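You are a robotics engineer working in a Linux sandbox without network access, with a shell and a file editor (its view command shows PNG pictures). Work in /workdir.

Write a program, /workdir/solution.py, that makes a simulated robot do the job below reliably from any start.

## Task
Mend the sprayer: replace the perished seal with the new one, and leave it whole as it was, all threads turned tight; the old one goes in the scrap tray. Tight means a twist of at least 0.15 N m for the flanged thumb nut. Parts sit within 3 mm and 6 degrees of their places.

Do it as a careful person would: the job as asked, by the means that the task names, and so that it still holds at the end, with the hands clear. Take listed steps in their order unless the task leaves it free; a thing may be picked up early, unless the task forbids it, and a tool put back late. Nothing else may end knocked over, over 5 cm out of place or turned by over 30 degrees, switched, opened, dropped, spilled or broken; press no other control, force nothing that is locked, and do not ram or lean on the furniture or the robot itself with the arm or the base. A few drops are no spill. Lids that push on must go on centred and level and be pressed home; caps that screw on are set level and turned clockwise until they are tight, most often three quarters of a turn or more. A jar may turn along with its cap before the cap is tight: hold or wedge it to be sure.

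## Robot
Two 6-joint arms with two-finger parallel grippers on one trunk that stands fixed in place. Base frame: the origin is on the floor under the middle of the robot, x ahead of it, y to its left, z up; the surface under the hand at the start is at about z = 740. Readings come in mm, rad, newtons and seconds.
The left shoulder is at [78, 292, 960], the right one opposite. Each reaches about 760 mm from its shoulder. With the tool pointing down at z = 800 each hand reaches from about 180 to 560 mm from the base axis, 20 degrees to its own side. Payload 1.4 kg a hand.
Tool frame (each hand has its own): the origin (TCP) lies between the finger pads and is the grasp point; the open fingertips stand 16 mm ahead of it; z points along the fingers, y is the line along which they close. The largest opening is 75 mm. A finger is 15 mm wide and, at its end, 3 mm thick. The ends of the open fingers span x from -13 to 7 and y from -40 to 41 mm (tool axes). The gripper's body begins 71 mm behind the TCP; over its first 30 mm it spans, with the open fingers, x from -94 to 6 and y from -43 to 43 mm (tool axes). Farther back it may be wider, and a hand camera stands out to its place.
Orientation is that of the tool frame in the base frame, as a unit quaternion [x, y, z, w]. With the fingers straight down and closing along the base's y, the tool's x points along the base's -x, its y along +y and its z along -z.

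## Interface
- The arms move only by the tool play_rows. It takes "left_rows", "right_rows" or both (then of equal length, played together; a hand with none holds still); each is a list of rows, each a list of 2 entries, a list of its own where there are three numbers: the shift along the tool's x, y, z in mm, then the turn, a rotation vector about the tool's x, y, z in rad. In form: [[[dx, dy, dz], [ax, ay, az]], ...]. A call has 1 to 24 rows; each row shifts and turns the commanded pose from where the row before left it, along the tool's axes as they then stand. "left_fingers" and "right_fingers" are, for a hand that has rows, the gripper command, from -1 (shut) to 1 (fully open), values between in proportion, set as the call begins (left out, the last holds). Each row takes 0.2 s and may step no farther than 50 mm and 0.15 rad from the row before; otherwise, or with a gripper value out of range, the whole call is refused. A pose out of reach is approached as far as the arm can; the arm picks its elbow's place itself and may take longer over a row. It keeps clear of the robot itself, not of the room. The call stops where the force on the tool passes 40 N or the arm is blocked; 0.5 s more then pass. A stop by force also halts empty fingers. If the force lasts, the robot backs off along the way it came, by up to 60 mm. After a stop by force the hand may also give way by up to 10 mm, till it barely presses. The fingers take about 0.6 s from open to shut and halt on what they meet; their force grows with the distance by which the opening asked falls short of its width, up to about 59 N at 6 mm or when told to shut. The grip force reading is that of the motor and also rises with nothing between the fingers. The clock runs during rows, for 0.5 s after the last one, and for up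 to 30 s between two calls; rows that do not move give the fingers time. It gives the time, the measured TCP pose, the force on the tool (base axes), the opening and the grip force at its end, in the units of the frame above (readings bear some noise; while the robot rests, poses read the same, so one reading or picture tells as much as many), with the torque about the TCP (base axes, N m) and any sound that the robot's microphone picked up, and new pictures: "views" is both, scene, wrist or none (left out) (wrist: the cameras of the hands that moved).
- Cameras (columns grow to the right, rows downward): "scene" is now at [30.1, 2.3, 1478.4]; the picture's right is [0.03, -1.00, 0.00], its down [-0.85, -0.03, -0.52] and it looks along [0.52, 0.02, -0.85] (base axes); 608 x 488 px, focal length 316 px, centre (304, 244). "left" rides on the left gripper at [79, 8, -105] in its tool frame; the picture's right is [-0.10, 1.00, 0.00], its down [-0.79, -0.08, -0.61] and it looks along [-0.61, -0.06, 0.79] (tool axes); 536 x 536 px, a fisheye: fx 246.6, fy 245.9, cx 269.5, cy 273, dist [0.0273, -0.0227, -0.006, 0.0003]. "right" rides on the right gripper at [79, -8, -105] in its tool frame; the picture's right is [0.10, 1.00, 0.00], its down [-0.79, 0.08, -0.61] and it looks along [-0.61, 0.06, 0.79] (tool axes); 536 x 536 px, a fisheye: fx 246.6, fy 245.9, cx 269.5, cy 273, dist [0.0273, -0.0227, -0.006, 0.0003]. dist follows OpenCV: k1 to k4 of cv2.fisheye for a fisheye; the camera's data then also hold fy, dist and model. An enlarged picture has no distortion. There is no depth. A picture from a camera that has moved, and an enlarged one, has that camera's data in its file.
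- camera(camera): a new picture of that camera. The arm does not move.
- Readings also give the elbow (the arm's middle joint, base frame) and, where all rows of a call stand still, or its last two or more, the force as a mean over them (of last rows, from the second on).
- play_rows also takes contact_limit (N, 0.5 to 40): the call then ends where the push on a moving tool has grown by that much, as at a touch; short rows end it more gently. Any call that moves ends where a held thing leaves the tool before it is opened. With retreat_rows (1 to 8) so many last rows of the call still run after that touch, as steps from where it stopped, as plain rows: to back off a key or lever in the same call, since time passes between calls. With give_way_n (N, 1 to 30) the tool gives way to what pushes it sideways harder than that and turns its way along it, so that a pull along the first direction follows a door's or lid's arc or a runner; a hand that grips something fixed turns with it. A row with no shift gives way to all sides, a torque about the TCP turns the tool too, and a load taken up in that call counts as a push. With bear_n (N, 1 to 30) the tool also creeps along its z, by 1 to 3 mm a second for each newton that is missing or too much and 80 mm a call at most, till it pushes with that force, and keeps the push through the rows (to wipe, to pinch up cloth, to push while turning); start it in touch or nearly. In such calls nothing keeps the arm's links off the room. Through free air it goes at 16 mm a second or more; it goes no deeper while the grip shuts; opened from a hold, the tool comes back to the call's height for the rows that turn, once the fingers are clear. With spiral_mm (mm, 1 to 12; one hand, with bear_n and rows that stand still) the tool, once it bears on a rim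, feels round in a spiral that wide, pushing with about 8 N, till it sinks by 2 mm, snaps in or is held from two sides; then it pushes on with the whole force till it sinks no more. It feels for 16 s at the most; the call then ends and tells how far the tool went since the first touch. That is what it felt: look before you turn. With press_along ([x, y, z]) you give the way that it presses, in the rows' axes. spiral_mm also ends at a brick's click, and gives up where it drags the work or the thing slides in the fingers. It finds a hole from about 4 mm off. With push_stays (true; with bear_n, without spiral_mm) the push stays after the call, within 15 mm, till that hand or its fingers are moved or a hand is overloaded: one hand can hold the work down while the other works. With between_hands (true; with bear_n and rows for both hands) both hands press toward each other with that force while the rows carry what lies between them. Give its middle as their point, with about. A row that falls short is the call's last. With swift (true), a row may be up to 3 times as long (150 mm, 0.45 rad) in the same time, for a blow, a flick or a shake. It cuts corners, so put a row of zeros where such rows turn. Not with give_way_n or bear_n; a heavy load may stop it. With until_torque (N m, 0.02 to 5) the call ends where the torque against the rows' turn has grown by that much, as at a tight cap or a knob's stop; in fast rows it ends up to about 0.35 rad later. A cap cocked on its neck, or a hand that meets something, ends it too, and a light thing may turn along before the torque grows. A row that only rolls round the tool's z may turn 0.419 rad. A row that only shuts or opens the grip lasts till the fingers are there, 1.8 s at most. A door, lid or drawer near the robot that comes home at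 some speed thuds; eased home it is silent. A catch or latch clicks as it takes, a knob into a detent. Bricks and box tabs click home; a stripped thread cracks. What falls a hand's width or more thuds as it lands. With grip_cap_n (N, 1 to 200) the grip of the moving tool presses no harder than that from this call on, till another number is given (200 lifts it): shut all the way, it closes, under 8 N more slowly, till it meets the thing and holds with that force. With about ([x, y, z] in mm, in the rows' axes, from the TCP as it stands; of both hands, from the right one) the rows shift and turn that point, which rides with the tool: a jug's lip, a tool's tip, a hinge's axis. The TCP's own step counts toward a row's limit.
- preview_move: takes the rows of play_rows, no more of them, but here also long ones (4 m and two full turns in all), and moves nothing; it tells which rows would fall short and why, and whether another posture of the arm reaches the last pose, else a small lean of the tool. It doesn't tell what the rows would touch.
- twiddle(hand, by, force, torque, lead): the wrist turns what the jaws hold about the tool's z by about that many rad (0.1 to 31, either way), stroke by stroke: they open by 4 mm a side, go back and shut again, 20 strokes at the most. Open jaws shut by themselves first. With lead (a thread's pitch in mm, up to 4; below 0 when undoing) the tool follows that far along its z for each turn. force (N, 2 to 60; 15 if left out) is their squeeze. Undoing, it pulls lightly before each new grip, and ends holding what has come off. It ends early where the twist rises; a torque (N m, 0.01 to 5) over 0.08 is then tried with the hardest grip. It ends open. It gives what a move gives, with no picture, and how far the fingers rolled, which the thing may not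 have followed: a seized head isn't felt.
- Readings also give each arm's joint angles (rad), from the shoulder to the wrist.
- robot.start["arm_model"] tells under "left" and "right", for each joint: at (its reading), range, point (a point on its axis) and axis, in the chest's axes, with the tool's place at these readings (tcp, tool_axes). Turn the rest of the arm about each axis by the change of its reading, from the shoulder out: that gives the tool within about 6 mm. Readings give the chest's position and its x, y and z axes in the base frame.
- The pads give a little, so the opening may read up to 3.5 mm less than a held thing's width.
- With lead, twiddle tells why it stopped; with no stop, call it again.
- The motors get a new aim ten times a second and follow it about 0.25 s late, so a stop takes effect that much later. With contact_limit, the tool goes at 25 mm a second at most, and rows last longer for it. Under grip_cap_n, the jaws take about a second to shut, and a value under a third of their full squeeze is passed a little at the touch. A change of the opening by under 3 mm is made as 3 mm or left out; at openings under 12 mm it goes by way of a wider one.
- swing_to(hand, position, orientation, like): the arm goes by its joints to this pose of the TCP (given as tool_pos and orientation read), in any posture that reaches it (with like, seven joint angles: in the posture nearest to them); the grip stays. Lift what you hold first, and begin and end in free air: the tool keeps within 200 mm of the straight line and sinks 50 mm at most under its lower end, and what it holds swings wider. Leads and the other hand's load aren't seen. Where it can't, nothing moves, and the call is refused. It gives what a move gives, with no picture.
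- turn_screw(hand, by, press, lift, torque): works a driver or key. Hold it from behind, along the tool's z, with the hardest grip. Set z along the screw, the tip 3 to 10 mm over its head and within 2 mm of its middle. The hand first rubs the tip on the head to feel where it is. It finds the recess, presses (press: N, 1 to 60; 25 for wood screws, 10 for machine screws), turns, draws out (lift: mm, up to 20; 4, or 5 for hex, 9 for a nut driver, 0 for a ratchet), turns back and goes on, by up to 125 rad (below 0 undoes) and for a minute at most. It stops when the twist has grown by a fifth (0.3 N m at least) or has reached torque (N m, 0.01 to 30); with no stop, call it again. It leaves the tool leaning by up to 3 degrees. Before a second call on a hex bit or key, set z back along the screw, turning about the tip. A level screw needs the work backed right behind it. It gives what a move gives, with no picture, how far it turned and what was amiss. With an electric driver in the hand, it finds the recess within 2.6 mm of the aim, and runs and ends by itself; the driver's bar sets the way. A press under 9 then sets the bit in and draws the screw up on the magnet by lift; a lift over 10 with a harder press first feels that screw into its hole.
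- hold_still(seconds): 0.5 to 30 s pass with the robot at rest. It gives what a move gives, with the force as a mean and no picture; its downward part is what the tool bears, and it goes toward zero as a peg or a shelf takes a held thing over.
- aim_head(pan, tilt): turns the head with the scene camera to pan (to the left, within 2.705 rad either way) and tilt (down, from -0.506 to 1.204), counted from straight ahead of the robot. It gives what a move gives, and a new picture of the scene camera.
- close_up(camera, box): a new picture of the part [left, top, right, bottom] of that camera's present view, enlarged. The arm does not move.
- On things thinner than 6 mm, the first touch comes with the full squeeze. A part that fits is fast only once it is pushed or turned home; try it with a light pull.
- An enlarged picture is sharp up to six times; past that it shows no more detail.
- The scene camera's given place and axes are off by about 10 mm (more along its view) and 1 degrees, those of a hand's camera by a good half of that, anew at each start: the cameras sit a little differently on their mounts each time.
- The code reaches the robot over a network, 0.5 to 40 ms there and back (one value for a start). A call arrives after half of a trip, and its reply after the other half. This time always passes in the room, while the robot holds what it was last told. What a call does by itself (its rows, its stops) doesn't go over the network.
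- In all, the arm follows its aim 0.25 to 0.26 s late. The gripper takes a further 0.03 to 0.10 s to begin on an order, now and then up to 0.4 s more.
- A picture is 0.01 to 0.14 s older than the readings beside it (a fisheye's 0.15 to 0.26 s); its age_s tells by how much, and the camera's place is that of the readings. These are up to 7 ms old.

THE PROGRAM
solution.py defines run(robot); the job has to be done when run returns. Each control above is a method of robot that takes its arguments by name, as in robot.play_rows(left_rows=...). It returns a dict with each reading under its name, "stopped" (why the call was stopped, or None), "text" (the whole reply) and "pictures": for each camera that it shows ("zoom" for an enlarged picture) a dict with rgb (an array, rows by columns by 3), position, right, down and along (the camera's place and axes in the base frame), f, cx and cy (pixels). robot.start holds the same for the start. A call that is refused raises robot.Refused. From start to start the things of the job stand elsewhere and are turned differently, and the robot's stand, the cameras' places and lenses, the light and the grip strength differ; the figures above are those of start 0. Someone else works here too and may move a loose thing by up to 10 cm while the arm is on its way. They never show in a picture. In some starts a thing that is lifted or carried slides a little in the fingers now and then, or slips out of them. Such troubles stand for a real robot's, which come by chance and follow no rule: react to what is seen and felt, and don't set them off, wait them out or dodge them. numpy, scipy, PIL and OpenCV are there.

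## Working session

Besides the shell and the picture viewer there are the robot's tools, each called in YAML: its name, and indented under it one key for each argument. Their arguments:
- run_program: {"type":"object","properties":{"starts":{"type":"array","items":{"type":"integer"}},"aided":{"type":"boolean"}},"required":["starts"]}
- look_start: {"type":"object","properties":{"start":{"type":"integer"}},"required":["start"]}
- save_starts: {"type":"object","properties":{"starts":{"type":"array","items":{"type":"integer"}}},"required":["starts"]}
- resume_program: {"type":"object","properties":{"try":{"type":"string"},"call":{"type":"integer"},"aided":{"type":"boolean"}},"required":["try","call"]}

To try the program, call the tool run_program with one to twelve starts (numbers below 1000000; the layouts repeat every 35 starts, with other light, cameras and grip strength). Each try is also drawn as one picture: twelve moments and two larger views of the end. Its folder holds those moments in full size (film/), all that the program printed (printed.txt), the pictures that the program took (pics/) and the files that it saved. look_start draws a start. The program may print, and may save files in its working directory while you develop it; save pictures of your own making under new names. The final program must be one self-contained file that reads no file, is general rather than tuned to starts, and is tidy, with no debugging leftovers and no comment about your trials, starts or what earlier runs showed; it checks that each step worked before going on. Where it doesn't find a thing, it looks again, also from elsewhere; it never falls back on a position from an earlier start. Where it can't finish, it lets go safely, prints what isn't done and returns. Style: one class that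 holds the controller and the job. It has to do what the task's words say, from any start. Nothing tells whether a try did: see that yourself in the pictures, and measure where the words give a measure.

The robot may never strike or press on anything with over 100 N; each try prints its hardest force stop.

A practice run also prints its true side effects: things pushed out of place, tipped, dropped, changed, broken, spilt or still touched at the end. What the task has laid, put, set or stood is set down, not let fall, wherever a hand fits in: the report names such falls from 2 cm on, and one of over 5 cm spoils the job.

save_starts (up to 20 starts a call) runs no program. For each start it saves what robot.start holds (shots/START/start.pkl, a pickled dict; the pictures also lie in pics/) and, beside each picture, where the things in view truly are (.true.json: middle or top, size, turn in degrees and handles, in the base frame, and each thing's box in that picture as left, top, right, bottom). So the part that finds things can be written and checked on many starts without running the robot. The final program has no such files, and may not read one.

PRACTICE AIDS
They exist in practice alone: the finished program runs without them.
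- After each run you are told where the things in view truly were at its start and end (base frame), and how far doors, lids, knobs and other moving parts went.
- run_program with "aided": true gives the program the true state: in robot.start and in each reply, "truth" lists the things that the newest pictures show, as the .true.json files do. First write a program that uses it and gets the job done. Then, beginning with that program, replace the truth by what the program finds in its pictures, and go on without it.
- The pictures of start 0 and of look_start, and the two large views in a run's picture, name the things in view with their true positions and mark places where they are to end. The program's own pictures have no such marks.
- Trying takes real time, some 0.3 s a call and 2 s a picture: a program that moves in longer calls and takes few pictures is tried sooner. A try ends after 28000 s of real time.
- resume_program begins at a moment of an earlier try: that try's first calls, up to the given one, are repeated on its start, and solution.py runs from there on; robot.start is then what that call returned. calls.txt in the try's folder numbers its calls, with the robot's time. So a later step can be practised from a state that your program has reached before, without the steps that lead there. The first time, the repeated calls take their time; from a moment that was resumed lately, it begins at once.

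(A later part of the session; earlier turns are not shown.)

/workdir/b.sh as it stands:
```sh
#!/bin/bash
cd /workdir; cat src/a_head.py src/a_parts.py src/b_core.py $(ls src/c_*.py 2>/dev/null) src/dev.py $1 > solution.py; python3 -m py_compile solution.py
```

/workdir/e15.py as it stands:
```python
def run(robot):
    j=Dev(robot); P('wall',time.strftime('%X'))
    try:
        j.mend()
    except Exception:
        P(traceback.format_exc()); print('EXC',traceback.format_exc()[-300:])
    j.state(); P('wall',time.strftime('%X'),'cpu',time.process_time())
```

```bash
cd /workdir && cat src/c_1find.py src/c_2hand.py
```

```text
    # ------------------------------------------------------------------ finding loose things

    def observe(self, hand, at, radius=48):
        whole = self.look(hand)
        return [whole, self.zoom(hand, whole, np.asarray(at, float), radius)]

    def tint(self, view, points):
        """The colour along each row of points, whatever its brightness."""
        colour = np.log(self.sample(view["image"], self.project(view, points)) + 6)
        return np.median(colour[..., [0, 2]] - colour[..., [1]], axis=1)

    def off_tint(self, view, name, places, turn=np.eye(3)):
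        """How far the colour at each place is from a part's own; 1 is the most that light explains."""
        part = self.parts[name]
        patch = self.circle(*part["patch"])[0][::5] @ turn.T
        tolerance = 0.24 + 0.3 * np.linalg.norm(part["tint"])
        return np.linalg.norm(self.tint(view, places[:, None] + patch) - part["tint"], axis=1) / tolerance

    def fit_part(self, view, name, guesses, doubt, span=0.04, blocked=(), squash=1.0):
        """Fit a part near one of the guesses; gives its pose, or None if it is not there."""
        shape, middle = self.part_shape(name, blocked, squash), self.parts[name]["height"] / 2 * UP
        sight = self.unit(self.apply(guesses[0], middle) - view["eye"])
        guesses = [self.nudged(guess, sight * depth) for guess in guesses for depth in (-5, 0, 5)]
        pose, share = max((self.fit([view], shape, guess, (2, 1.5, 1, 0.7, 0.5), middle, doubt)
                           for guess in self.sweep(view, shape, guesses, middle, span, 0.005)),
                          key=lambda fit: fit[1])
        off_tint = self.off_tint(view, name, pose[None, :3, 3], pose[:3, :3] * (1, squash, 1))[0]
        return pose if share > 0.6 and off_tint < 1 else None

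    def either_way_up(self, name, find):
        """The pose that find gives for a part taken as upright, or else as upside down, which it then counts as."""
        for part in filter(None, (PARTS[name], UPTURNED.get(name))):
            self.parts[name] = part
            pose = find()
            if pose is not None:
                return pose
        self.parts[name] = PARTS[name]
        return None

    def fit_lying(self, view, name, at):
        """Fit a part that lies near a point, flat or else leaning on something; gives its pose, or None."""
        flat = [self.pose(at=at)]
        leaning = [self.pose(0.28 * way, at + 5 * UP) for way in self.circle(1, 0)[0][::2]]
        for guesses, tilt in ((flat, 0.03), (leaning, 0.15)):
            pose = self.either_way_up(
                name, lambda: self.fit_part(view, name, guesses, (30, 30, 10, tilt, tilt, 0.01), 0.1))
            if pose is not None:
                return pose
        return None

    def tinted_places(self, view, name, centre, span, wrong):
        """The places within span of a point that have a thing's colour, but for those known to be wrong."""
        grid = np.arange(-span, span + 1, 3.0)
        places = centre + np.stack([*np.meshgrid(grid, grid), np.zeros((len(grid),) * 2)], -1).reshape(-1, 3)
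        keep = self.shows(view, self.project(view, places)) & (self.off_tint(view, name, places) < 1)
        keep &= ~self.hidden(places + 5 * UP, view["eye"], [(-1, 26, 0, 110)])
        taken = [(pose[:3, 3], 28) for other, pose in self.lying.items() if other not in (name, "tray")]
        for at, radius in taken + [(at, 15) for at in wrong]:
            keep &= np.linalg.norm(places[:, :2] - at[:2], axis=1) > radius
        return places[keep]

    def spot_tray(self, view, centre, span):
        """The tray's pose from its red outline, which is its rim on the far sides and its foot on the near ones."""
        part, eye = PARTS["tray"], view["eye"]
        grid = np.arange(-span - 100, span + 101, 2.0)
        image, shown = self.top_view(view, centre[0] + grid, centre[1] + grid, part["height"])
        red = shown & (image[..., 0] + 6 > 2 * (image[..., 1:].max(-1) + 6))
        red = cv2.morphologyEx(red.astype(np.uint8), cv2.MORPH_OPEN, np.ones((3, 3)))
        for outline in cv2.findContours(red, cv2.RETR_EXTERNAL, cv2.CHAIN_APPROX_SIMPLE)[0]:
            points = centre[:2] + grid[outline[:, 0, ::-1]] - eye[:2]
            yaw = np.radians(cv2.minAreaRect(points.astype(np.float32))[2])
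            axes = self.pose(yaw * UP)[:2, :2]
            sides = np.array([(points @ axes).max(0), (-points @ axes).max(0)]) + 1
            sides[sides < 0] *= eye[2] / (eye[2] - part["height"])
            if np.abs(sides.sum(0) - 2 * part["radius"]).max() < 12 and cv2.contourArea(outline) > 2500:
                return self.pose(yaw * UP, np.r_[eye[:2] + axes @ (sides[0] - sides[1]) / 2, 0])
        return None

    def spot(self, view, name, centre, span, wrong=()):
        """The pose of a thing that lies flat within span of a point, roughly, or None."""
        if name == "tray":
            return self.spot_tray(view, centre, span)
        return self.either_way_up(name, lambda: self.spot_part(view, name, centre, span, wrong))

    def spot_part(self, view, name, centre, span, wrong):
        shape, places = self.part_shape(name), self.tinted_places(view, name, centre, span, wrong)
        if not len(places):
            return None
        field = self.edge_field(view, max(1.0, 1.8 * view["f"][0] / np.linalg.norm(centre - view["eye"])))
        points, tangents = (column[::1 + len(column) // 120] for column in shape(view["eye"] - np.median(places, 0)))
        merit, fits = self.agreement(view, field, places[:, None] + points, tangents), []
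        for _ in range(3):
            best = places[merit.argmax()]
            fits.append(self.fit([view], shape, self.pose(at=best), (4, 3, 2, 1.5, 1), doubt=(30, 30, 1, 0.02, 0.02, 0.2)))
            merit[np.linalg.norm(places - best, axis=1) < 12] = -1
        pose, share = max(fits, key=lambda fit: fit[1])
        return pose if share > 0.55 and self.off_tint(view, name, pose[None, :3, 3])[0] < 1 else None

    def search(self, name, near, wrong=()):
        """Look for a thing all over the bench: with the head's camera, then with those of the hands."""
        nearest = 70 - self.ahead(self.hand, np.zeros(3))
        tiles = [np.array([max(x, nearest), y, 4.0]) for x in (-260, -100, 60) for y in range(-400, 401, 160)]
        tiles.sort(key=lambda tile: np.linalg.norm(tile - near))
        self.use(None)
        whole = self.look("scene")
        for tile in tiles:
            if len(self.tinted_places(whole, name, tile, 90, wrong)):
                view = self.zoom("scene", whole, tile, 100 + self.parts[name]["radius"])
                pose = self.spot(view, name, tile, 90, wrong)
                if pose is not None:
                    return pose
        for tile in tiles:
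            for hand in sorted(HANDS, key=lambda hand: hand != self.hand):
                above = self.lookout(hand, self.stance((min(tile[0], 0), tile[1], 190), self.heading(hand, tile), 0.1))
                if self.reaches(hand, above):
                    self.use(hand)
                    self.travel(hand, above)
                    pose = self.spot(self.look(hand), name, tile, 110, wrong)
                    if pose is not None:
                        return pose
                    break
        raise Unfinished(f"the {name} was not found")

    def bare_places(self, view):
        """Places on the table or the spares board round which the view shows nothing lying."""
        x, y = np.arange(-230, 130, 2.5), np.arange(-330, 420, 2.5)
        image, shown = self.top_view(view, x, y, 3)
        grid = np.stack([*np.meshgrid(x, y, indexing="ij"), np.zeros(shown.shape)], -1)
        colour = cv2.GaussianBlur(np.log(image + 10), (0, 0), 0.8)
        rough = np.hypot(*np.gradient(colour, axis=(0, 1))).max(-1) > 0.035
        places = []
        for z, tint in BARE_TINTS.items():
            bare = shown & ~rough & (np.linalg.norm(colour[..., [0, 2]] - colour[..., [1]] - tint, axis=-1) < 0.3)
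            if z == 0:
                regions = cv2.connectedComponents(bare.astype(np.uint8), connectivity=4)[1]
                bare = np.isin(regions, regions[bare & (np.abs(grid[..., :2]) < np.add(PLATE, 30)).all(-1)])
            room = 2.5 * cv2.distanceTransform(np.pad(bare, 1).astype(np.uint8), cv2.DIST_L2, 5)[1:-1, 1:-1]
            places += list(grid[::4, ::4][room[::4, ::4] > 38] + z * UP)
        return places

    # ------------------------------------------------------------------ keeping clear

    def obstacles(self, but=None):
        """What stands on the bench: pose, half sizes of a rectangle, a radius round it, and the top."""
        things = [(np.eye(4), (0, 0), 30, STEM_TOP + 12 * ("nut" in self.stack)), (np.eye(4), PLATE, 0, 16),
                  (self.pose(at=(0, -55, 0)), (10, 60), 15, 58)]
        for name, pose in self.lying.items():
            part, half = self.parts[name], 50 if name == "tray" else 0
            if name not in but:
                things.append((pose, (half, half), part["radius"] - half, pose[2, 3] + part["height"]))
        return things

    def clearance(self, points, but=()):
        """How near the points come to anything on the bench."""
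        least = np.inf
        for pose, half, radius, top in self.obstacles(but):
            local = self.apply(self.inverse(pose), points)[:, :2]
            beside = np.linalg.norm(np.maximum(np.abs(local) - half, 0), axis=1) - radius
            least = min(least, np.maximum(beside, points[:, 2] - top).min())
        return least

    def hull(self, hand, opening):
        """Points round the hand, its camera and what it holds, in the tool's frame."""
        shares = np.mgrid[0:1:5j, 0:1:3j, 0:1:2j].reshape(3, -1).T
        boxes = self.hand_boxes(opening) + [((0, -25, -150), (100, 25, -88))]
        points = [low + shares * np.subtract(high, low) for low, high in boxes]
        if self.held[hand]:
            name, pose = self.held[hand]
            points.append(self.apply(pose, self.circle(self.parts[name]["radius"], 0)[0][::4]))
        return np.vstack(points)

    def raised(self, hand, pose, height):
        """The pose raised to a height, leaning as much more as the arm needs to reach it."""
        pose, heading = self.nudged(pose, max(0, height - pose[2, 3]) * UP), self.heading(hand, pose[:3, 3])
        axis = np.array([np.sin(heading), -np.cos(heading), 0])
        leaning = (self.nudged(pose, turn=lean * axis) for lean in np.arange(0, 0.6, 0.06))
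        return next((other for other in leaning if self.reaches(hand, other)), pose)

    def travel(self, hand, goal):
        """Go to a pose by way of the lowest height at which the hand clears everything."""
        hull = self.hull(hand, self.now[hand + "_grip_width"])
        for _ in range(3):
            start, ends = self.tool(hand), []
            if np.linalg.norm(self.gap(goal, start) * (1, 1, 0, 100, 100, 100)) > 10:
                for height in range(65, 220, 15):
                    ends = [self.raised(hand, pose, height) for pose in (start, goal)]
                    path = self.line_of_poses(hand, *ends, 25)
                    if (all(self.clearance(self.apply(pose, hull)) > 14 for pose in path)
                            and self.clear_of_body(hand, *ends)):
                        break
            if self.move(hand, *ends, goal):
                return
            self.move(hand, self.nudged(self.tool(hand), 25 * UP), speed=15)
        raise Unfinished(f"the {hand} hand's way is blocked")

    def lookout(self, hand, pose):
        """The pose, moved ahead and up as far as the camera needs to see past the robot's platform."""
        short = max(0, -self.ahead(hand, self.apply(pose, CAMERA)))
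        return self.nudged(pose, short * (self.room[:3, 0] + UP))

    def park(self, hand):
        """Take a hand out of the way, to its own side and high above the table."""
        goal = self.base[hand] @ self.stance((280, SIDE[hand] * 410, TABLE_Z + 260), 0, 0)
        if self.tool(hand)[2, 2] > -0.5:
            self.bend(hand, goal)
        self.travel(hand, goal)

    def use(self, hand):
        """Give the bench to one hand, or to none."""
        if self.active not in (None, hand):
            self.park(self.active)
        self.active = hand
        if hand and not self.sightings[hand]:
            self.calibrate(hand)

    def pinch(self, at, heading, lean):
        """The tool pose whose fingers stand round an upright axis, with their lowest corners at a point."""
        tool = self.stance((0, 0, 0), heading, lean)
        corner = 3.2 * np.cos(lean) + max(3.6 * np.sin(lean), -5.5 * np.sin(lean))
        return self.nudged(tool, at + corner * UP - self.apply(tool, PINCH))

    def holding(self, hand, at, heading):
        """The tool pose that keeps the held part level, with its foot at a point."""
        pose, tool = self.held[hand][1], self.stance((0, 0, 0), heading, 0)
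        axis = (tool @ pose)[:3, 2]
        tool = self.nudged(tool, turn=self.unit(np.cross(axis, UP)) * np.arccos(min(1.0, axis[2])))
        return self.nudged(tool, at - (tool @ pose)[:3, 3])

    def held_at(self, hand):
        """Where the foot of the held part is."""
        return (self.tool(hand) @ self.held[hand][1])[:3, 3]

    def best_heading(self, hand, at, pose_at, name, least=-np.inf, but=()):
        """The heading in reach at which the hand has the most room round a part, or None."""
        opening = self.parts[name]["grip"][1] + 17
        own, hull, options = self.heading(hand, at), self.hull(hand, opening), []
        for turn in np.arange(-1.5, 1.6, 0.15):
            tool = pose_at(own + turn)
            room = self.clearance(self.apply(tool, hull), (name, *but))
            if room > least and abs(own + turn) < 2.2:
                options.append((min(room, 16) - 2 * abs(turn), own + turn, tool))
        forward, wider = self.room[:3, 0], max(0, opening - self.now[hand + "_grip_width"]) / 2
        for _, heading, tool in sorted(options, key=lambda option: -option[0]):
            spare = 10 + wider * abs(tool[:3, 1] @ forward)
            poses = self.nudged(tool, 70 * UP), self.nudged(tool, -spare * forward - 8 * UP)
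            aloft = (self.raised(hand, pose, 170) for pose in (self.tool(hand), tool))
            if all(self.reaches(hand, pose) for pose in poses) and self.clear_of_body(hand, *aloft, *poses):
                return heading
        return None

    def in_range(self, hand, at, lean):
        """Whether a hand that faces a place comes down to it with this lean."""
        return self.reaches(hand, self.pinch(at + 70 * UP, self.heading(hand, at), lean))

    def grip_heading(self, hand, name, at, lean, least=-np.inf):
        return self.best_heading(
            hand, at, lambda heading: self.pinch(at + self.parts[name]["grip"][0] * UP, heading, lean), name, least)

    # ------------------------------------------------------------------ the grip

    def grip(self, hand, name, hard=False):
        """Shut the fingers on a part; tells whether the opening then is the part's width."""
        _, width, force = self.parts[name]["grip"]
        return self.parts[name]["least"] < self.fingers(hand, 0, HARD_GRIP if hard else force) < width + 1.5

    def release(self, hand, name):
        """Open the fingers wide enough for a part, and wider than whatever they are shut on."""
        self.held[hand] = None
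        opening, width = self.parts[name]["grip"][1] + 17, self.now[hand + "_grip_width"]
        if self.now[hand + "_grasp_force"] > 5:
            opening = max(opening, width + 8)
        if abs(width - opening) > 3:
            self.fingers(hand, opening)

    def sight_held(self, hand, views):
        """See how the held part sits in the fingers; tells whether it is seen there."""
        name, in_hand = self.held[hand]
        tool, width = self.tool(hand), self.parts[name]["grip"][1]
        squash = min(1.0, (self.now[hand + "_grip_width"] + 0.8) / width) if self.parts[name].get("soft") else 1.0
        level = tool @ self.pose((0, np.arctan2(in_hand[0, 2], in_hand[2, 2]), 0), in_hand[:3, 3])
        guesses = [self.nudged(level, turn=tool[:3, 1] * tilt, about=self.apply(tool, PINCH))
                   for tilt in (0, -0.2, 0.2)]
        pose = self.fit_part(views[1], name, guesses, (10, 10, 10, 0.1, 0.1, 0.01), 0.06, squash=squash)
        if pose is None or np.linalg.norm(pose[:3, 3] - level[:3, 3]) > 10:
            return False
        self.held[hand] = name, self.inverse(tool) @ pose
        for view in views:
            view["solids"].append((self.inverse(view["pose"]) @ pose, [
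                (-1, outer + 1, bottom - 1, top + 1) for _, outer, bottom, top in self.parts[name]["tubes"]], ()))
        return True

    def lower(self, hand, goal, beyond=9):
        """Let the tool down toward a pose until it is borne, and ease off; gives its height over the pose."""
        height = aim = self.tool(hand)[2, 3] - goal[2, 3]
        while aim > -beyond and height - aim < (3 if height < 3 else 6):
            aim -= np.clip(aim - 1, 3, 9)
            self.move(hand, self.nudged(goal, aim * UP), speed=8, free=False)
            height = self.tool(hand)[2, 3] - goal[2, 3]
        self.move(hand, self.nudged(goal, (height + 1) * UP), speed=8, free=False)
        return height
```

```bash
cd /workdir && sed -n 1,270p src/c_3steps.py
```

```text
    # ------------------------------------------------------------------ getting ready

    def stroke_ends(self, hand, lean):
        """The headings between which a hand can turn about the stem, or None if it cannot work there."""
        own = self.heading(hand, (0, 0, 0))
        if not all(self.reaches(hand, self.pinch(z * UP, own, lean)) for z in (75, 190)):
            return None
        ends = [own, own]
        for end, (step, z) in enumerate(((-0.1, 150), (0.1, 165))):
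            while (abs(ends[end] - own) < 1.55 and abs(ends[end]) < 2.1
                   and self.reaches(hand, self.pinch(z * UP, ends[end] + step, lean))):
                ends[end] += step
        return tuple(ends)

    def best_hand(self, target=None):
        """The hand and lean for the stem, with the ends of its stroke: long strokes, little lean, a target in range."""
        def merit(option):
            hand, lean, (low, high) = option
            return (high - low - 3 * lean + 0.7 * (hand == "left") + 0.3 * (hand == self.active)
                    + 9 * (target is not None and self.in_range(hand, target, lean - 0.04)))

        options = [(hand, lean, self.stroke_ends(hand, lean)) for hand in HANDS for lean in (0.18, 0.27, 0.36, 0.45)]
        options = [option for option in options if option[2]]
        if not options:
            raise Unfinished("the sprayer is out of reach")
        return max(options, key=merit)

    def choose_hand(self, target=None):
        """Give the work on the stem to the best hand; its reach is known well only once it is calibrated."""
        self.hand, self.lean, self.stroke = self.best_hand(target)
        calibrated = bool(self.sightings[self.hand])
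        self.use(self.hand)
        self.facing = self.heading(self.hand, (0, 0, 0))
        if not calibrated:
            self.choose_hand(target)

    def calibrate(self, hand):
        """Learn where a hand's camera and its tool truly are, from its fingertips and from the stand."""
        own, mounted = self.heading(hand, (0, 0, 0)), False
        self.fingers(hand, 75)
        for back, z, turn, lean in ((110, 240, 0, 0.1), (60, 225, 0, 0.3), (30, 200, 0.5, 0.35), (30, 200, -0.5, 0.35),
                                    (150, 215, 0.3, 0.3), (150, 215, -0.3, 0.3)):
            if len(self.sightings[hand]) == 3:
                break
            poses = (self.stance((-far * np.cos(own), -far * np.sin(own), z), own + turn, lean)
                     for far in range(back, 400, 30))
            self.travel(hand, next(pose for pose in poses if self.reaches(hand, pose)))
            mounted = mounted or self.find_fingers(hand)
            if mounted:
                self.sight_stand(hand, self.observe(hand, 120 * UP))
        if not self.sightings[hand]:
            raise Unfinished(f"the {hand} hand's camera could not be calibrated")

    def prepare(self):
        """Find the stand, the new seal, the tray and a place that both hands reach."""
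        for hand in HANDS:
            self.park(hand)
        for pan, tilt in ((0, 0.9), (0.3, 1.0), (-0.3, 1.0), (None, None)):
            if self.find_stand():
                break
            if pan is None:
                raise Unfinished("the sprayer was not found")
            self.call("aim_head", pan=pan, tilt=tilt)
        for name in ("new seal", "tray"):
            self.lying[name] = self.search(name, np.zeros(3))
        main, lean, _ = self.best_hand()
        leans = {hand: lean if hand == main else 0.25 for hand in HANDS}
        self.handover = next((at for at in self.free_places(self.look("scene"), "new seal")
                              if all(self.in_range(hand, at, lean - 0.08) for hand, lean in leans.items())
                              and all(self.grip_heading(hand, "new seal", at, lean, 12) is not None
                                      for hand, lean in leans.items())), None)

    # ------------------------------------------------------------------ lying parts

    def approach(self, hand, name, lean):
        """Hover over a lying part and see exactly where it is; gives the pose that grips it, if in reach."""
        wrong = []
        for _ in range(8):
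            part, at = self.parts[name], self.lying[name][:3, 3]
            heading = self.grip_heading(hand, name, at, lean)
            if heading is None:
                return None
            self.use(hand)
            self.release(hand, name)
            self.travel(hand, self.lookout(hand, self.pinch(at + (part["height"] + 24) * UP, heading, lean)))
            views = self.observe(hand, at + part["height"] / 2 * UP, 52)
            pose = self.fit_lying(views[1], name, at)
            if pose is None:
                wrong.append(at)
                pose = self.spot(views[0], name, at, 140, wrong)
            elif np.linalg.norm(pose[:3, 3] - at) < 16 and self.parts[name] is part:
                self.lying[name] = pose
                return self.pinch(self.apply(pose, part["grip"][0] * UP), heading, lean)
            self.lying[name] = self.search(name, at, wrong) if pose is None else pose
        raise Unfinished(f"the {name} was not found")

    def take_lying(self, hand, name, lean):
        """Pick a part up from where it lies; tells whether the hand reaches it."""
        for _ in range(5):
            tool = self.approach(hand, name, lean)
            if tool is None:
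                return False
            self.settle(hand, self.nudged(tool, (self.parts[name]["height"] + 2) * UP), 1.5, tries=2)
            if self.settle(hand, tool, 1.0, speed=10, tries=4) and self.grip(hand, name):
                self.held[hand] = name, self.inverse(self.tool(hand)) @ self.lying[name]
                lifted = self.nudged(tool, 22 * UP)
                self.move(hand, lifted, self.lookout(hand, lifted), speed=12)
                if self.sight_held(hand, self.observe(hand, self.held_at(hand))):
                    del self.lying[name]
                    return True
                self.move(hand, lifted, self.nudged(tool, 2 * UP), speed=12)
            self.release(hand, name)
            self.move(hand, self.nudged(tool, 30 * UP), speed=15)
        raise Unfinished(f"the {name} could not be picked up")

    def set_down(self, hand, at, heading):
        """Stand the held part at a place and let go; tells whether the place bore it at the right height."""
        name, goal = self.held[hand][0], self.holding(hand, at, heading)
        goal = self.nudged(goal, max(0, at[2] - self.apply(goal, FINGERTIP)[2]) * UP)
        self.travel(hand, self.nudged(goal, 14 * UP))
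        borne = -11 < self.lower(hand, goal, 15) < 7
        if borne:
            self.lying[name] = self.pose(at=np.r_[self.held_at(hand)[:2], at[2]])
            self.release(hand, name)
        self.move(hand, self.nudged(goal, 32 * UP), speed=15)
        return borne

    def free_places(self, view, name, handing_over=False):
        """Places with room for a part, the handiest first; one is kept free for handing parts over."""
        def cost(at):
            apart = np.inf if self.handover is None else np.linalg.norm(at - self.handover)
            if handing_over and apart < np.inf:
                return apart
            cramped = max(0, 140 - self.ahead(self.hand, at)) + max(0, at[0] - 20)
            return np.linalg.norm(at) + 4 * cramped + 300 * (apart < 75)

        places = sorted((at for at in self.bare_places(view)
                         if self.clearance(at[None]) > self.parts[name]["radius"] + 14 and (name != "nut" or at[2] == 0)),
                        key=cost)
        while places:
            at = places[0]
            places = [other for other in places if np.linalg.norm(other - at) > 18]
            yield at

    def lay_down(self, hand, taker, lean):
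        """Lay the held part on a bare place from which a hand can take it again with this lean."""
        name = self.held[hand][0]
        for camera in (hand, "scene", hand):
            if camera == "scene":
                self.park(hand)
            for at in self.free_places(self.look(camera), name, taker != hand):
                if not self.in_range(taker, at, lean):
                    continue
                heading = self.best_heading(hand, at, lambda h: self.holding(hand, at, h), name, 9)
                if heading is None or self.grip_heading(taker, name, at, lean, 9) is None:
                    continue
                if self.set_down(hand, at, heading):
                    return self.check_lying(hand, name)
        raise Unfinished(f"there is no room to lay the {name} down")

    def check_lying(self, hand, name):
        """See that a part lies where the hand has just left it, or else find it."""
        at = self.lying[name][:3, 3]
        views = self.observe(hand, at + self.parts[name]["height"] / 2 * UP)
        pose = self.fit_lying(views[1], name, at)
        if pose is None:
            self.locate(hand, name, at)
        else:
            self.lying[name] = pose

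    def locate(self, hand, name, at):
        """Find a part that has gone astray from a point: on the stem, close by or anywhere."""
        self.lying.pop(name, None)
        self.parts[name] = PARTS[name]
        if np.linalg.norm(at[:2]) > 45 or self.sight_on_stem(name) is None:
            near = np.array([at[0], at[1], 4.0])
            pose = self.spot(self.look(self.active), name, near, 140)
            self.lying[name] = self.search(name, near) if pose is None else pose

    def meeting(self, giver):
        """The pose in which a hand holds a part out for the other, high between the arms, with its free end first."""
        turn = Rotation.from_euler("ZXZ", SIDE[giver] * np.array([-0.15, np.pi / 2, np.pi / 2])).as_matrix()
        return self.room @ self.pose(turn, (300, 0, TABLE_Z + 370))

    def take_offered(self, hand, name, pose):
        """Grip a part that the other hand holds out at about this pose; tells whether that worked."""
        self.release(hand, name)
        self.bend(hand, pose @ self.pinch(65 * UP, 0, 0))
        for height in (44, 30, self.parts[name]["grip"][0]):
            view = self.observe(hand, self.apply(pose, 10 * UP), 58)[1]
            pose = self.fit_part(view, name, [pose], (30, 30, 30, 0.1, 0.1, 0.1), 0.13)
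            if pose is None or not self.settle(hand, pose @ self.pinch(height * UP, 0, 0), 1.0, speed=10):
                return False
        if self.grip(hand, name):
            self.held[hand] = name, self.inverse(self.tool(hand)) @ pose
        else:
            self.release(hand, name)
        return bool(self.held[hand])

    def turn_over(self, giver):
        """Pass an upturned part to the other hand, which takes it by its head."""
        (name, in_hand), taker = self.held[giver], HANDS[giver == "left"]
        self.use(taker)
        self.use(giver)
        upturned, pose = self.parts[name], self.meeting(giver)
        flip = self.pose((np.pi, 0, 0), upturned["height"] * UP)
        self.bend(giver, pose @ self.pose(-SIDE[giver] * np.pi / 2 * UP) @ flip @ self.inverse(in_hand))
        self.parts[name] = PARTS[name]
        if self.take_offered(taker, name, pose):
            self.release(giver, name)
            self.active = taker
        else:
            self.parts[name] = upturned
        idle = giver if self.active == taker else taker
        self.move(idle, self.tool(idle) @ self.pose(at=-50 * UP), speed=12)
        self.park(idle)
        self.park(self.active)

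    def fetch(self, name, hand, lean):
        """Get a lying part into a hand; one that lies out of reach, askew or upside down is first laid down anew."""
        ways = [(hand, lean)] + [(helper, slant) for slant in (0.3, 0.0, 0.55, -0.2) for helper in HANDS]
        for _ in range(4):
            way = next((way for way in ways if self.take_lying(way[0], name, way[1])), None)
            if way is None:
                break
            if self.parts[name] is not PARTS[name] and way[1] >= 0:
                self.turn_over(self.active)
            elif way == ways[0] and (self.tool(hand) @ self.held[hand][1])[2, 2] > np.cos(0.16):
                return
            self.lay_down(self.active, hand, lean)
        raise Unfinished(f"the {name} lies out of reach")

    def tray_heading(self, hand, pose_at):
        at = self.apply(self.lying["tray"], 4 * UP)
        return self.best_heading(hand, at, lambda heading: pose_at(at, heading), "old seal", but=["tray"])

    def scrap(self):
        """Lay the old seal in the tray, with a hand that reaches there."""
        for _ in range(8):
            hand, at = self.active, self.lying["tray"][:3, 3]
            holds = hand and self.held[hand]
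            heading = self.tray_heading(hand, lambda at, h: self.holding(hand, at, h)) if holds else None
            if heading is None:
                ways = ((helper, lean) for lean in (0.25, 0.1, 0.5) for helper in HANDS[::-1]
                        if self.tray_heading(helper, lambda at, h: self.pinch(at, h, lean)) is not None)
                helper, lean = next(ways, (None, None))
                if helper is None:
                    break
                if holds:
                    self.lay_down(hand, helper, lean)
                self.fetch("old seal", helper, lean)
                continue
            self.travel(hand, self.holding(hand, at + 60 * UP, heading))
            tray = self.spot(self.look(hand), "tray", at, 120)
            self.lying["tray"] = self.search("tray", at) if tray is None else tray
            self.use(hand)
            if tray is not None and np.linalg.norm(tray[:2, 3] - at[:2]) < 20:
                if self.set_down(hand, np.r_[tray[:2, 3], 4], heading):
                    self.check_lying(hand, "old seal")
                    return
        raise Unfinished("the tray could not be reached")

    def scrapped(self):
        if "old seal" not in self.lying:
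            return False
        return np.abs(self.apply(self.inverse(self.lying["tray"]), self.lying["old seal"][:3, 3])[:2]).max() < 45

    # ------------------------------------------------------------------ parts on the stem
```

```bash
cd /workdir && sed -n 271,520p src/c_3steps.py; cat src/z_run.py src/dev.py
```

```text
    def over_stem(self, z, heading=None):
        return self.pinch(z * UP, self.facing if heading is None else heading, self.lean)

    def sight_on_stem(self, name):
        """Look at the stem; gives the pose of a part that is on it and notes it in the stack, or None."""
        hand, part = self.hand, self.parts[name]
        self.use(hand)
        self.release(hand, name)
        self.travel(hand, self.over_stem(part["seat"] + part["height"] + (10 if name == "nut" else 22)))
        views, stem = self.observe(hand, (part["seat"] + 12) * UP, 50), [(-1, 4.8, 0, STEM_TOP - part["seat"])]
        guesses = [self.pose(at=z * UP) for z in (part["seat"], part["seat"] + 7)]
        if name == "ring":
            stem.append((-1, 20, 0, 10))
            aside = self.circle(1, 0)[0][::2]
            guesses += [self.pose(0.25 * np.cross(UP, way), 5 * way + (part["seat"] + 5) * UP) for way in aside]
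        pose = self.fit_part(views[1], name, guesses, (10, 10, 10, 0.1, 0.1, 0.01), 0.06, stem)
        seen = None if pose is None else self.inverse(views[1]["pose"]) @ pose
        self.stack = [other for other in self.stack if other != name] + [name] * (pose is not None)
        self.sight_stand(hand, views)
        return None if pose is None else views[1]["pose"] @ seen

    def take_off(self, name):
        """Lift the topmost part off the stem.

        The ring collapses as it leaves the stem and then sinks in the grip, so it is taken deep and lifted briskly.
        """
        hand, part, sinks = self.hand, self.parts[name], 8 * (name == "ring")
        height, width, _ = part["grip"]
        for _ in range(4):
            pose = self.sight_on_stem(name)
            if pose is None:
                return self.locate(hand, name, np.zeros(3))
            if name == "nut":
                return self.unscrew(pose[2, 3])
            tool = self.over_stem(part["seat"] - 10 if sinks else pose[2, 3] + height)
            self.settle(hand, self.over_stem(pose[2, 3] + part["height"] + 4), 1.5, tries=2)
            if not (self.settle(hand, tool, 0.8, speed=10, tries=5) and self.grip(hand, name)):
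                height += 1.5 * np.sign(self.now[hand + "_grip_width"] - width)
            elif self.lift_off(name, pose[2, 3] - sinks, 25 if sinks else 10):
                return
        raise Unfinished(f"the {name} could not be lifted off")

    def lift_off(self, name, z, speed):
        """Draw the gripped part, whose foot is at height z, up; tells whether it has come clear of the stem."""
        hand, tool = self.hand, self.tool(self.hand)
        self.held[hand] = name, self.inverse(tool) @ self.pose(at=z * UP)
        self.stack.remove(name)
        self.move(hand, self.nudged(tool, (STEM_TOP + 16 - z) * UP), speed=speed, free=False)
        self.sight_held(hand, self.observe(hand, self.held_at(hand)))
        if self.held_at(hand)[2] > STEM_TOP + 3:
            return True
        self.lower(hand, self.holding(hand, z * UP, self.bearing(hand, tool)), 0)
        self.stack.append(name)
        self.held[hand] = None
        return False

    def align(self):
        """See the held part and the stem in one picture; tells whether both were seen."""
        views = self.observe(self.hand, (STEM_TOP - 4) * UP, 58)
        return self.sight_held(self.hand, views) and self.sight_stand(self.hand, views)

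    def thread_on(self):
        """Bring the held part over the stem and feel it in; tells whether it has entered."""
        hand, name = self.hand, self.held[self.hand][0]
        mouth = (PARTS["face"]["seat"] + PARTS["face"]["height"] if name == "ring" else STEM_TOP) * UP
        self.travel(hand, self.holding(hand, (STEM_TOP + 22) * UP, self.facing))
        self.align()
        for attempt, (radius, angle) in enumerate([(0, 0), (0, 0)] + [(2.2, k * 2.4) for k in range(7)]):
            at = mouth + radius * np.array([np.cos(self.facing + angle), np.sin(self.facing + angle), 0])
            self.settle(hand, self.holding(hand, at + 5 * UP, self.facing), 1.0, 10, 4)
            if attempt % 3 != 2 and not self.align() and attempt < 2:
                continue
            self.settle(hand, self.holding(hand, at + 3 * UP, self.facing), 0.5, 8)
            self.move(hand, self.holding(hand, at - 7 * UP, self.facing), speed=3, free=False)
            if self.held_at(hand)[2] < mouth[2] - 4.5:
                return True
        self.move(hand, self.holding(hand, (STEM_TOP + 22) * UP, self.facing), speed=10)
        return False

    def put_on(self, name):
        """Put the held part on the stem and let it down to its seat."""
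        hand = self.hand
        if not self.thread_on():
            self.lay_down(hand, hand, self.lean)
            return
        self.lower(hand, self.holding(hand, (THREAD_TOP if name == "nut" else self.parts[name]["seat"]) * UP, self.facing))
        self.stack.append(name)
        self.held[hand] = None

    def seated(self, name):
        """Look whether a part sits in its place on the stem."""
        pose = self.sight_on_stem(name)
        return (pose is not None and np.abs(pose[:3, 3] - self.parts[name]["seat"] * UP).max() < 2.5
                and pose[2, 2] > np.cos(0.07))

    # ------------------------------------------------------------------ the nut

    def swing(self, z, heading, rise=0.0, rate=0.14, free=True, **options):
        """Turn the hand about the stem to a heading, with the fingertips at height z."""
        start = self.bearing(self.hand, self.tool(self.hand))
        shares = np.linspace(0, 1, int(abs(heading - start) / rate) + 3)[1:]
        path = [self.over_stem(z + share * rise, start + share * (heading - start)) for share in shares]
        return self.follow(self.hand, path, free, **options)

    def grip_nut(self, z, heading, hard=False):
        """Take a new hold of the nut, whose foot is at height z."""
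        hand, z = self.hand, z + PARTS["nut"]["grip"][0]
        for _ in range(3):
            self.release(hand, "nut")
            self.swing(z, heading)
            self.settle(hand, self.over_stem(z, heading), 1.2, tries=3)
            if self.grip(hand, "nut", hard):
                return
            z += 3
        raise Unfinished("the nut could not be gripped")

    def comes_away(self):
        """Pull lightly at the gripped nut; tells whether it follows."""
        tool = self.tool(self.hand)
        self.move(self.hand, self.nudged(tool, 8 * UP), speed=5, free=False)
        if self.tool(self.hand)[2, 3] - tool[2, 3] > 4:
            return True
        self.move(self.hand, tool, speed=5, free=False)
        return False

    def unscrew(self, z):
        """Turn the nut, whose foot is at height z, off its thread, stroke by stroke, and lift it off."""
        hand, (low, high) = self.hand, self.stroke
        for heading in (high, low):
            self.swing(154, heading)
            self.sight_stand(hand, self.observe(hand, 125 * UP))
        self.move(hand, self.over_stem(z + 7, low), speed=10)
        rise = PITCH * (high - low) / (2 * np.pi)
        for stroke in range(int(14 * PITCH / rise)):
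            self.grip_nut(z, low, hard=stroke == 0)
            loose = {"until_torque": TIGHT} if z > PARTS["nut"]["seat"] + 3 else {}
            spun = self.swing(z + 7, high, rise, free=False, **loose)
            z = min(z + rise, THREAD_TOP)
            if (z > THREAD_TOP - 1.2 or not spun) and self.comes_away() and self.lift_off("nut", z + 6, 10):
                self.swing(STEM_TOP + 23, self.facing)
                return
        raise Unfinished("the nut does not come off")

    def twist(self):
        """The torque against a clockwise turn of the working hand."""
        return self.now[self.hand + "_ft_torque"][2]

    def tighten(self, z, friction):
        """Turn the gripped nut on in small steps; tells whether it bears the full twist."""
        start, twists = self.bearing(self.hand, self.tool(self.hand)), [0.0]
        for turn in np.arange(0.07, 0.95, 0.07):
            self.follow(self.hand, [self.over_stem(z + 7, start - turn)] * 2, free=False)
            twists.append(self.twist() - friction)
            if np.mean(twists[-2:]) > TIGHT:
                return True
        return False

    def screw_on(self):
        """Turn the gripped nut down its thread, stroke by stroke; tells whether it got tight."""
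        (low, high), z, seat, idle = self.stroke, THREAD_TOP, PARTS["nut"]["seat"], [0.0]
        fall = PITCH * (high - low) / (2 * np.pi)
        for _ in range(int(12 * PITCH / fall)):
            spun = self.swing(z + 5, low, -fall, free=False, until_torque=TIGHT)
            if spun:
                z = max(z - fall, seat - 1.5)
                idle.append(self.twist())
            down = not spun or z < seat - 1
            self.grip_nut(max(z, seat), high, hard=down)
            if down and self.tighten(max(z, seat), max(0, np.median(idle))):
                return True
        return False

    # ------------------------------------------------------------------ the job

    def remove(self, name):
        """Get the topmost part off the sprayer and laid down; tells whether it then lies where it should."""
        if name in self.stack:
            self.choose_hand(self.lying["tray"][:3, 3] if name == "old seal" else None)
            self.take_off(name)
        if name == "old seal" and name not in self.stack and not self.scrapped():
            self.scrap()
        elif self.held[self.hand]:
            self.lay_down(self.hand, self.hand, self.lean)
        return self.scrapped() if name == "old seal" else name in self.lying

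    def mount_part(self, name):
        """Get a part onto the sprayer; tells whether it then sits in its place."""
        if name in self.stack:
            self.take_off(name)
        elif name in self.lying:
            self.choose_hand(self.lying[name][:3, 3])
            self.fetch(name, self.hand, self.lean)
        if not self.held[self.hand]:
            return False
        self.put_on(name)
        return name in self.stack and (name != "nut" or self.screw_on()) and self.seated(name)

    def persist(self, step, name):
        """Repeat a step until it has worked, finding the part again whenever it slips from the fingers."""
        setbacks = 0
        for _ in range(7):
            try:
                if step(name):
                    return
            except Dropped:
                hand = self.active
                at = self.held_at(hand)
                self.release(hand, name)
                if self.tool(hand)[2, 3] < 170:
                    self.travel(hand, self.raised(hand, self.tool(hand), 170))
                self.locate(hand, name, at)
            except Unfinished:
                setbacks += 1
                if setbacks == 3:
                    raise
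        raise Unfinished(f"the {name} could not be brought to its place")

    def let_go(self):
        """Lay down what the hands hold and take them clear, as far as that can be done."""
        for hand in sorted(HANDS, key=lambda hand: hand != self.active):
            with suppress(Unfinished, Dropped, self.robot.Refused):
                if self.held[hand]:
                    self.lay_down(hand, hand, self.lean)
            self.held[hand] = None
            with suppress(Unfinished, self.robot.Refused):
                self.fingers(hand, 75)
                self.park(hand)

    def mend(self):
        """Do the whole job, or let go and tell what is left of it."""
        steps = [(self.remove, name, f"take the {name} off") for name in self.stack[::-1]]
        steps += [(self.mount_part, name, f"fit the {name}") for name in ("new seal", *ABOVE_SEAL)]
        try:
            self.prepare()
            while steps:
                self.persist(*steps[0][:2])
                del steps[0]
            self.use(None)
            print("The sprayer is mended and the old seal lies in the scrap tray.")
        except (Unfinished, self.robot.Refused) as trouble:
            print(f"Stopped: {trouble}. Not done: {', '.join(step[2] for step in steps) or 'clear the hands'}.")
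            self.let_go()


def run(robot):
    SprayerJob(robot).mend()

import pickle, time, sys, traceback, os
np.set_printoptions(precision=2, suppress=True, linewidth=200)
LOG = open('dbg.txt', 'w') if __name__ != 'offline' else sys.stdout
def P(*a): print(*a, file=LOG, flush=True)
class Dev(SprayerJob):
    n = 0
    def call(self, name, **kw):
        r = super().call(name, **kw); self.n += 1
        if r.get('stopped'): P('  STOPPED', self.n, name, r['stopped'])
        if 'out of reach' in r['text'] and name != 'preview_move': P('  SHORT', self.n, [l for l in r['text'].split('\n') if 'out of reach' in l])
        extra = [l for l in r['text'].split('\n') if 'sound' in l or 'microphone' in l or 'heard' in l]
        if extra: P('  SOUND', self.n, extra)
        if r.get('truth'): self.truth = {t['name']: t for t in r['truth'] if 'centre' in t} | {k: v for k, v in getattr(self, 'truth', {}).items() if k not in [t['name'] for t in r['truth']]}
        return r
    def st(self, h, tag=''):
        T = self.tool(h)
        P(f'[{self.n} t{self.now["time_s"]}]', tag, h[0], T[:3, 3], 'lag', np.round((self.aim[h] - self.joints(h)) * 1e3), 'F', self.now[h + '_force'], 'T', self.now[h + '_ft_torque'], 'w', self.now[h + '_grip_width'], self.now[h + '_grasp_force'])
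    def keep(self, tag, **kw):
        def slim(v):
            if isinstance(v, dict) and 'image' in v: return {k: (x.astype(np.float16) if k == 'image' else x) for k, x in v.items() if not callable(x)}
            if isinstance(v, list): return [slim(x) for x in v]
            return v
        os.makedirs('k', exist_ok=True)
        pickle.dump({k: slim(v) for k, v in kw.items()} | dict(stack=list(self.stack), tag=tag), open(f'k/{self.n:04d}_{tag}.pkl', 'wb'))
    def state(self, fn='state.pkl'):
        pickle.dump({k: v for k, v in self.__dict__.items() if k not in ('robot', 'now')}, open(fn, 'wb')); P('state', fn, 'at call', self.n)
    def load(self, fn):
        self.__dict__.update(pickle.load(open(fn, 'rb')))
        old = getattr(self, 'parts', PARTS)
        self.parts = {n: UPTURNED[n] if n in UPTURNED and old[n]['grip'][1] == UPTURNED[n]['grip'][1] else PARTS[n] for n in PARTS}
def resume(robot, fn):
    j = Dev.__new__(Dev); j.load(fn); j.robot = robot; j.now = robot.start; return j
NM={'nut':'flanged thumb nut','ring':'bumper ring','face':'spray face','strainer':'gauze strainer','old seal':'perished seal','new seal':'new seal','tray':'scrap tray'}
def _tr(self,name):
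    T=getattr(self,'truth',{})
    if NM[name] not in T or 'spray valve stand' not in T: return ''
    t=T[NM[name]]; s=T['spray valve stand']['centre']
    return f"true {[t['centre'][0]-s[0],t['centre'][1]-s[1]-21,t['centre'][2]-740-PARTS[name]['height']/2]} tilt {t['tilt']} yaw {t['yaw']}"
Dev.tr=_tr
def _observe(self,hand,at,radius=48):
    vs=SprayerJob.observe(self,hand,at,radius)
    self.keep('obs',views=vs,tool=self.tool(hand),truth=dict(getattr(self,'truth',{})),held=self.held[hand],hand=hand,lying=dict(self.lying)); return vs
Dev.observe=_observe
def _fit(self,*a,**k):
    r=SprayerJob.fit(self,*a,**k); self.shares=getattr(self,'shares',[])[-30:]+[r[1]]; return r
Dev.fit=_fit
def _fp(self,view,name,guesses,*a,**k):
    self.shares=[0]; T=SprayerJob.fit_part(self,view,name,guesses,*a,**k)
    P(f'   [{self.n}] fit',name+('' if self.parts[name] is PARTS[name] else ' UP'),'q%.2f'%max(self.shares),None if T is None else (T[:3,3],np.degrees(T[:2,2])),'guess',guesses[0][:3,3],self.tr(name)); return T
Dev.fit_part=_fp
def _ss(self,hand,views):
    self.shares=[0]; a=self.tool(hand); ok=SprayerJob.sight_stand(self,hand,views)
    P(f'   [{self.n}] stand',hand[0],ok,'n%d'%(len(self.shares)-1),'q%.2f'%max(self.shares),self.gap(self.tool(hand),a)*[1,1,1,57,57,57],'trim',self.trim[hand][:3,3]); return ok
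Dev.sight_stand=_ss
def _fg(self,hand,opening,force=None):
    w=SprayerJob.fingers(self,hand,opening,force)
    if force or 50<opening<57: self.st(hand,f'fingers {opening} {force}')
    return w
Dev.fingers=_fg

def _wrap(nm, show=True, save=False):
    f=getattr(SprayerJob,nm)
    def g(self,*a,**k):
        brief=[x if isinstance(x,str) else np.round(x,2).tolist() if isinstance(x,float) or (isinstance(x,np.ndarray) and x.ndim==1) else '.' for x in a]
        if save: self.state(f'st{self.n:04d}_{nm}.pkl')
        t=time.process_time(); n=self.n; r=f(self,*a,**k)
        rr=np.round(r[:3,3],1).tolist() if isinstance(r,np.ndarray) and r.ndim==2 else round(float(r),1) if isinstance(r,float) else r
        P(f'[{n}-{self.n} t{self.now["time_s"]}] {nm}',*brief,'->',rr)
        return r
    setattr(Dev,nm,g)
for _nm in ('search','spot','lower','set_down','thread_on','seated','comes_away','take_lying','sight_on_stem','find_stand','find_fingers','calibrate','lift_off','take_offered','bend'):
    _wrap(_nm)
for _nm in ('remove','mount_part','scrap','screw_on','turn_over'): _wrap(_nm,save=True)
for _nm in ('locate','fetch','put_on','tighten','prepare','let_go'): _wrap(_nm)
_wrap('unscrew',save=True)
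def _ch(self,target=None):
    SprayerJob.choose_hand(self,target); P('choose',self.hand,self.lean,np.round(self.stroke,2),round(self.facing,2),'stem',self.inverse(self.room)[:3,3])
Dev.choose_hand=_ch
def _tw(self):
    t=SprayerJob.twist(self); P('     twist',t,'at %.2f'%self.bearing(self.hand,self.tool(self.hand)),'w',self.now[self.hand+'_grip_width']); return t
Dev.twist=_tw
def _lg(self):
    P(traceback.format_exc()); SprayerJob.let_go(self)
Dev.let_go=_lg
def _loc(self,hand,name,at):
    self.st(hand,'LOCATE '+name); self.look('scene'); P('   ',self.tr(name)); SprayerJob.locate(self,hand,name,at); P('   located',name in self.stack,self.lying.get(name,np.eye(4))[:3,3],self.tr(name))
Dev.locate=_loc
def _sw(self,z,heading,rise=0.,rate=.14,free=True,**o):
    r=SprayerJob.swing(self,z,heading,rise,rate,free,**o)
    if not free: self.st(self.hand,f'swing z{z:.1f} to {heading:.2f} at {self.bearing(self.hand,self.tool(self.hand)):.2f} {r}')
    return r
Dev.swing=_sw
```

```bash
cd /workdir && cat plan.py && cat off.py && cat e20.py && cat show.sh && cat summ.py
```

```text
from off import *
import io
class Plan(SprayerJob):
    def __init__(s,n,rng):
        super().__init__(Fake(n)); s.robot.Refused=KeyError
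        s.tr={t['name']:t for t in json.load(open(glob.glob(f'shots/{n}/pics/*scene.true.json')[0]))['things'] if 'centre' in t}
        c=s.tr['spray valve stand']['centre']; s.S=np.array([c[0]+rng.normal(0,8),c[1]+21+rng.normal(0,8),740.]); s.S0=np.array([c[0],c[1]+21,740.])
        s.q={h:SprayerJob.joints(s,h) for h in HANDS}; s.now=dict(s.now); s.log=[]; s.prev=0; s.worst=(99,''); s.rng=rng; s.rows=0
    def joints(s,h): return s.q[h] if hasattr(s,'q') else SprayerJob.joints(s,h)
    def body(s,h,T):
        p=s.apply(T,s.hull(h,s.now[h+"_grip_width"])); return ((p[:,0]+s.S[0]<172)&(p[:,2]<103)).any()
    def clear_of_body(s,h,*g): s.prev+=1; return not any(s.body(h,T) for T in g)
    def follow(s,h,path,free=True,**o):
        for g in path:
            s.q[h],miss=s.solve(h,g,s.q[h]); s.rows+=1
            if miss>30: raise Unfinished(f'reach {h} {g[:3,3]} {[f.name for f in traceback.extract_stack()][-6:-1]}')
            if miss>3: s.log.append(f'miss {miss:.0f} {g[:3,3]}')
            if s.body(h,g): s.log.append(f'body {g[:3,3]}')
            pts=s.apply(g,s.hull(h,s.now[h+'_grip_width']))
            if np.linalg.norm(g[:2,3])>25:
                near=[k for k,p in s.lying.items() if np.linalg.norm(p[:2,3]-g[:2,3])<25]
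                c=s.clearance(pts,near)
                if c<s.worst[0]: s.worst=(round(c),str(g[:3,3].round()))
        s.aim[h]=s.q[h]; return True
    def fingers(s,h,o,force=None): s.now[h+'_grip_width']=o; return o
    def grip(s,h,name,hard=False): s.now[h+'_grip_width']=PARTS[name]['grip'][1]; return True
    def look(s,c): return {}
    def observe(s,*a): return [{},{}]
    def find_stand(s): s.room=s.pose(at=-s.S); s.base={h:s.room for h in HANDS}; return True
    def find_fingers(s,h): return True
    def sight_stand(s,h,v):
        if len(s.sightings[h])<3: s.sightings[h].append(0)
        return True
    def sight_held(s,h,v): return True
    def thing(s,nm,z):
        t=s.tr[nm]; return s.pose(np.radians(t['yaw'])*UP,np.r_[np.array(t['centre'][:2])-s.S0[:2],z])
    def search(s,name,near,wrong=()):
        if name=='tray': return s.thing('scrap tray',0)
        return s.pose(at=(s.thing('new seal',8) if 'new seal' in s.tr else s.thing('yellow spares board',8))[:3,3])
    def spot(s,v,name,*a): return s.lying[name]
    def fit_part(s,v,name,g,*a,**k): return s.lying[name]
    def sight_on_stem(s,name):
        h=s.hand; p=PARTS[name]; s.use(h); s.release(h,name); s.travel(h,s.over_stem(p['seat']+p['height']+22)); return s.pose(at=p['seat']*UP)
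    def bare_places(s,v):
        g=np.array([(x,y,0.) for x in np.arange(-190,92,10) for y in np.arange(-290,382,10) if x+s.S0[0]>(218 if s.S0[0]<400 else 245)+38])
        b=np.abs(s.apply(s.inverse(s.thing('yellow spares board',0)),g)[:,:2]).max(1); g[b<55,2]=8
        return [p for p in g[(b<55)|(b>145)] if s.clearance(p[None])>46]
    def lower(s,h,goal,beyond=9): s.move(h,goal); return 0.
    def set_down(s,h,at,hd):
        s.log.append(f'{s.held[h][0][:3]}:{h[0]}{at.astype(int).tolist()}'); return super().set_down(h,at,hd)
    def unscrew(s,z):
        s.move(s.hand,s.over_stem(z+7)); s.grip(s.hand,"nut"); assert s.lift_off("nut",z,10)
    def screw_on(s): return True
    def put_on(s,name): s.log.append(f'{name[:3]}^{s.hand[0]}{s.lean}'); super().put_on(name)
    def take_off(s,name): s.log.append(f'v{s.hand[0]}{s.lean}'); super().take_off(name)
    def let_go(s): s.log.append('FAIL')
if __name__=='__main__':
    for n in map(int,sys.argv[2:]):
        t=time.process_time(); j=Plan(n,np.random.default_rng(n+100*int(sys.argv[1]))); o=sys.stdout; sys.stdout=io.StringIO()
        try: j.mend()
        finally: out=sys.stdout.getvalue(); sys.stdout=o
        print(n,j.S0[:2],j.hand[0],j.lean,'ho',j.handover,'prev',j.prev,'clear',j.worst,'%.0fs'%(time.process_time()-t),' '.join(j.log)[:400],out.strip()[:200] if 'Stopped' in out else '',flush=True)
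import glob,pickle,json,numpy as np,cv2,sys
from PIL import Image
src=''.join(open('/workdir/'+f).read() for f in ['src/a_head.py','src/a_parts.py','src/b_core.py']+sorted(glob.glob('src/c_*.py',root_dir='/workdir'))+['src/dev.py'])
_n=__name__; __name__='offline'; exec(compile(src,'sol','exec')); __name__=_n
from vis import tile
class Fake:
    def __init__(s,n): s.start=pickle.load(open(f'/workdir/shots/{n}/start.pkl','rb'))
def job(n=0): return SprayerJob(Fake(n))
def kept(fn):
    d=pickle.load(open(fn,'rb'))
    for k,v in d.items():
        for x in (v if isinstance(v,list) else [v]):
            if isinstance(x,dict) and 'image' in x: x['image']=x['image'].astype(np.float32); x.setdefault('solids',[])
    return d
def draw(j,v,items,k=1,reach=0.8,crop=None):
    im=cv2.resize(np.clip(v['image'],0,255).astype(np.uint8),None,fx=k,fy=k,interpolation=cv2.INTER_CUBIC)
    for shape,pose in items:
        m=j.match(v,shape,pose,reach)
        if m is None: continue
        for uv,o,tr,sp in zip(j.project(v,m[0]),m[2],m[3],m[4]):
            cv2.circle(im,(int(uv[0]*k),int(uv[1]*k)),1,(0,255,0) if abs(o)<2*sp and tr>.2 else (255,0,255),-1)
    return im if crop is None else im[crop[1]*k:crop[3]*k,crop[0]*k:crop[2]*k]
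def run(robot):
    j=resume(robot,'/workdir/runs/030_start48/state.pkl')
    try:
        for name in ("new seal", *ABOVE_SEAL):
            j.persist(j.mount_part,name)
        j.use(None); j.look('scene')
        for name in NM: P(name,j.tr(name))
    except Exception:
        P(traceback.format_exc())
    j.state()
#!/bin/bash
sed -e 's/lag \[[^]]*\]//; s/array(//g; s/ trim .*//; s/ guess \[[^]]*\]//; s/ yaw .*//; s/  */ /g' $1/dbg.txt | grep -v "^state\|sight_on_stem\|lift_off" | cut -c1-170
import json,pickle
for s in range(35):
    T={}
    for c in ['scene','left','right']:
        for t in json.load(open(f'shots/{s}/pics/000_{c}.true.json'))['things']:
            if 'centre' in t: T[t['name']]=t
    st=pickle.load(open(f'shots/{s}/start.pkl','rb'))
    f=lambda n: (tuple(int(v) for v in T[n]['centre'][:2])+(int(T[n]['yaw']),)) if n in T else None
    print(s, 'L',[int(v) for v in st['left_tool_pos']],'R',[int(v) for v in st['right_tool_pos']], 'nut',f('flanged thumb nut'),'seal',f('new seal'),'brd',f('yellow spares board'),'tray',f('scrap tray'),'leaf',f('leaflet'), T['flanged thumb nut']['centre'][2] if 'flanged thumb nut' in T else '')
```

```bash
cd /workdir && ./b.sh e15.py && df -h /workdir | tail -1 && du -sh runs && awk 'length>120{print FILENAME": "FNR": "length}' src/a_*.py src/b_core.py src/c_*.py
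```

```text
/dev/vda        252G  7.9G   74G  10% /
6.3G	runs
src/b_core.py: 581: 125
src/c_1find.py: 95: 123
src/c_3steps.py: 139: 122
src/c_3steps.py: 356: 123
```

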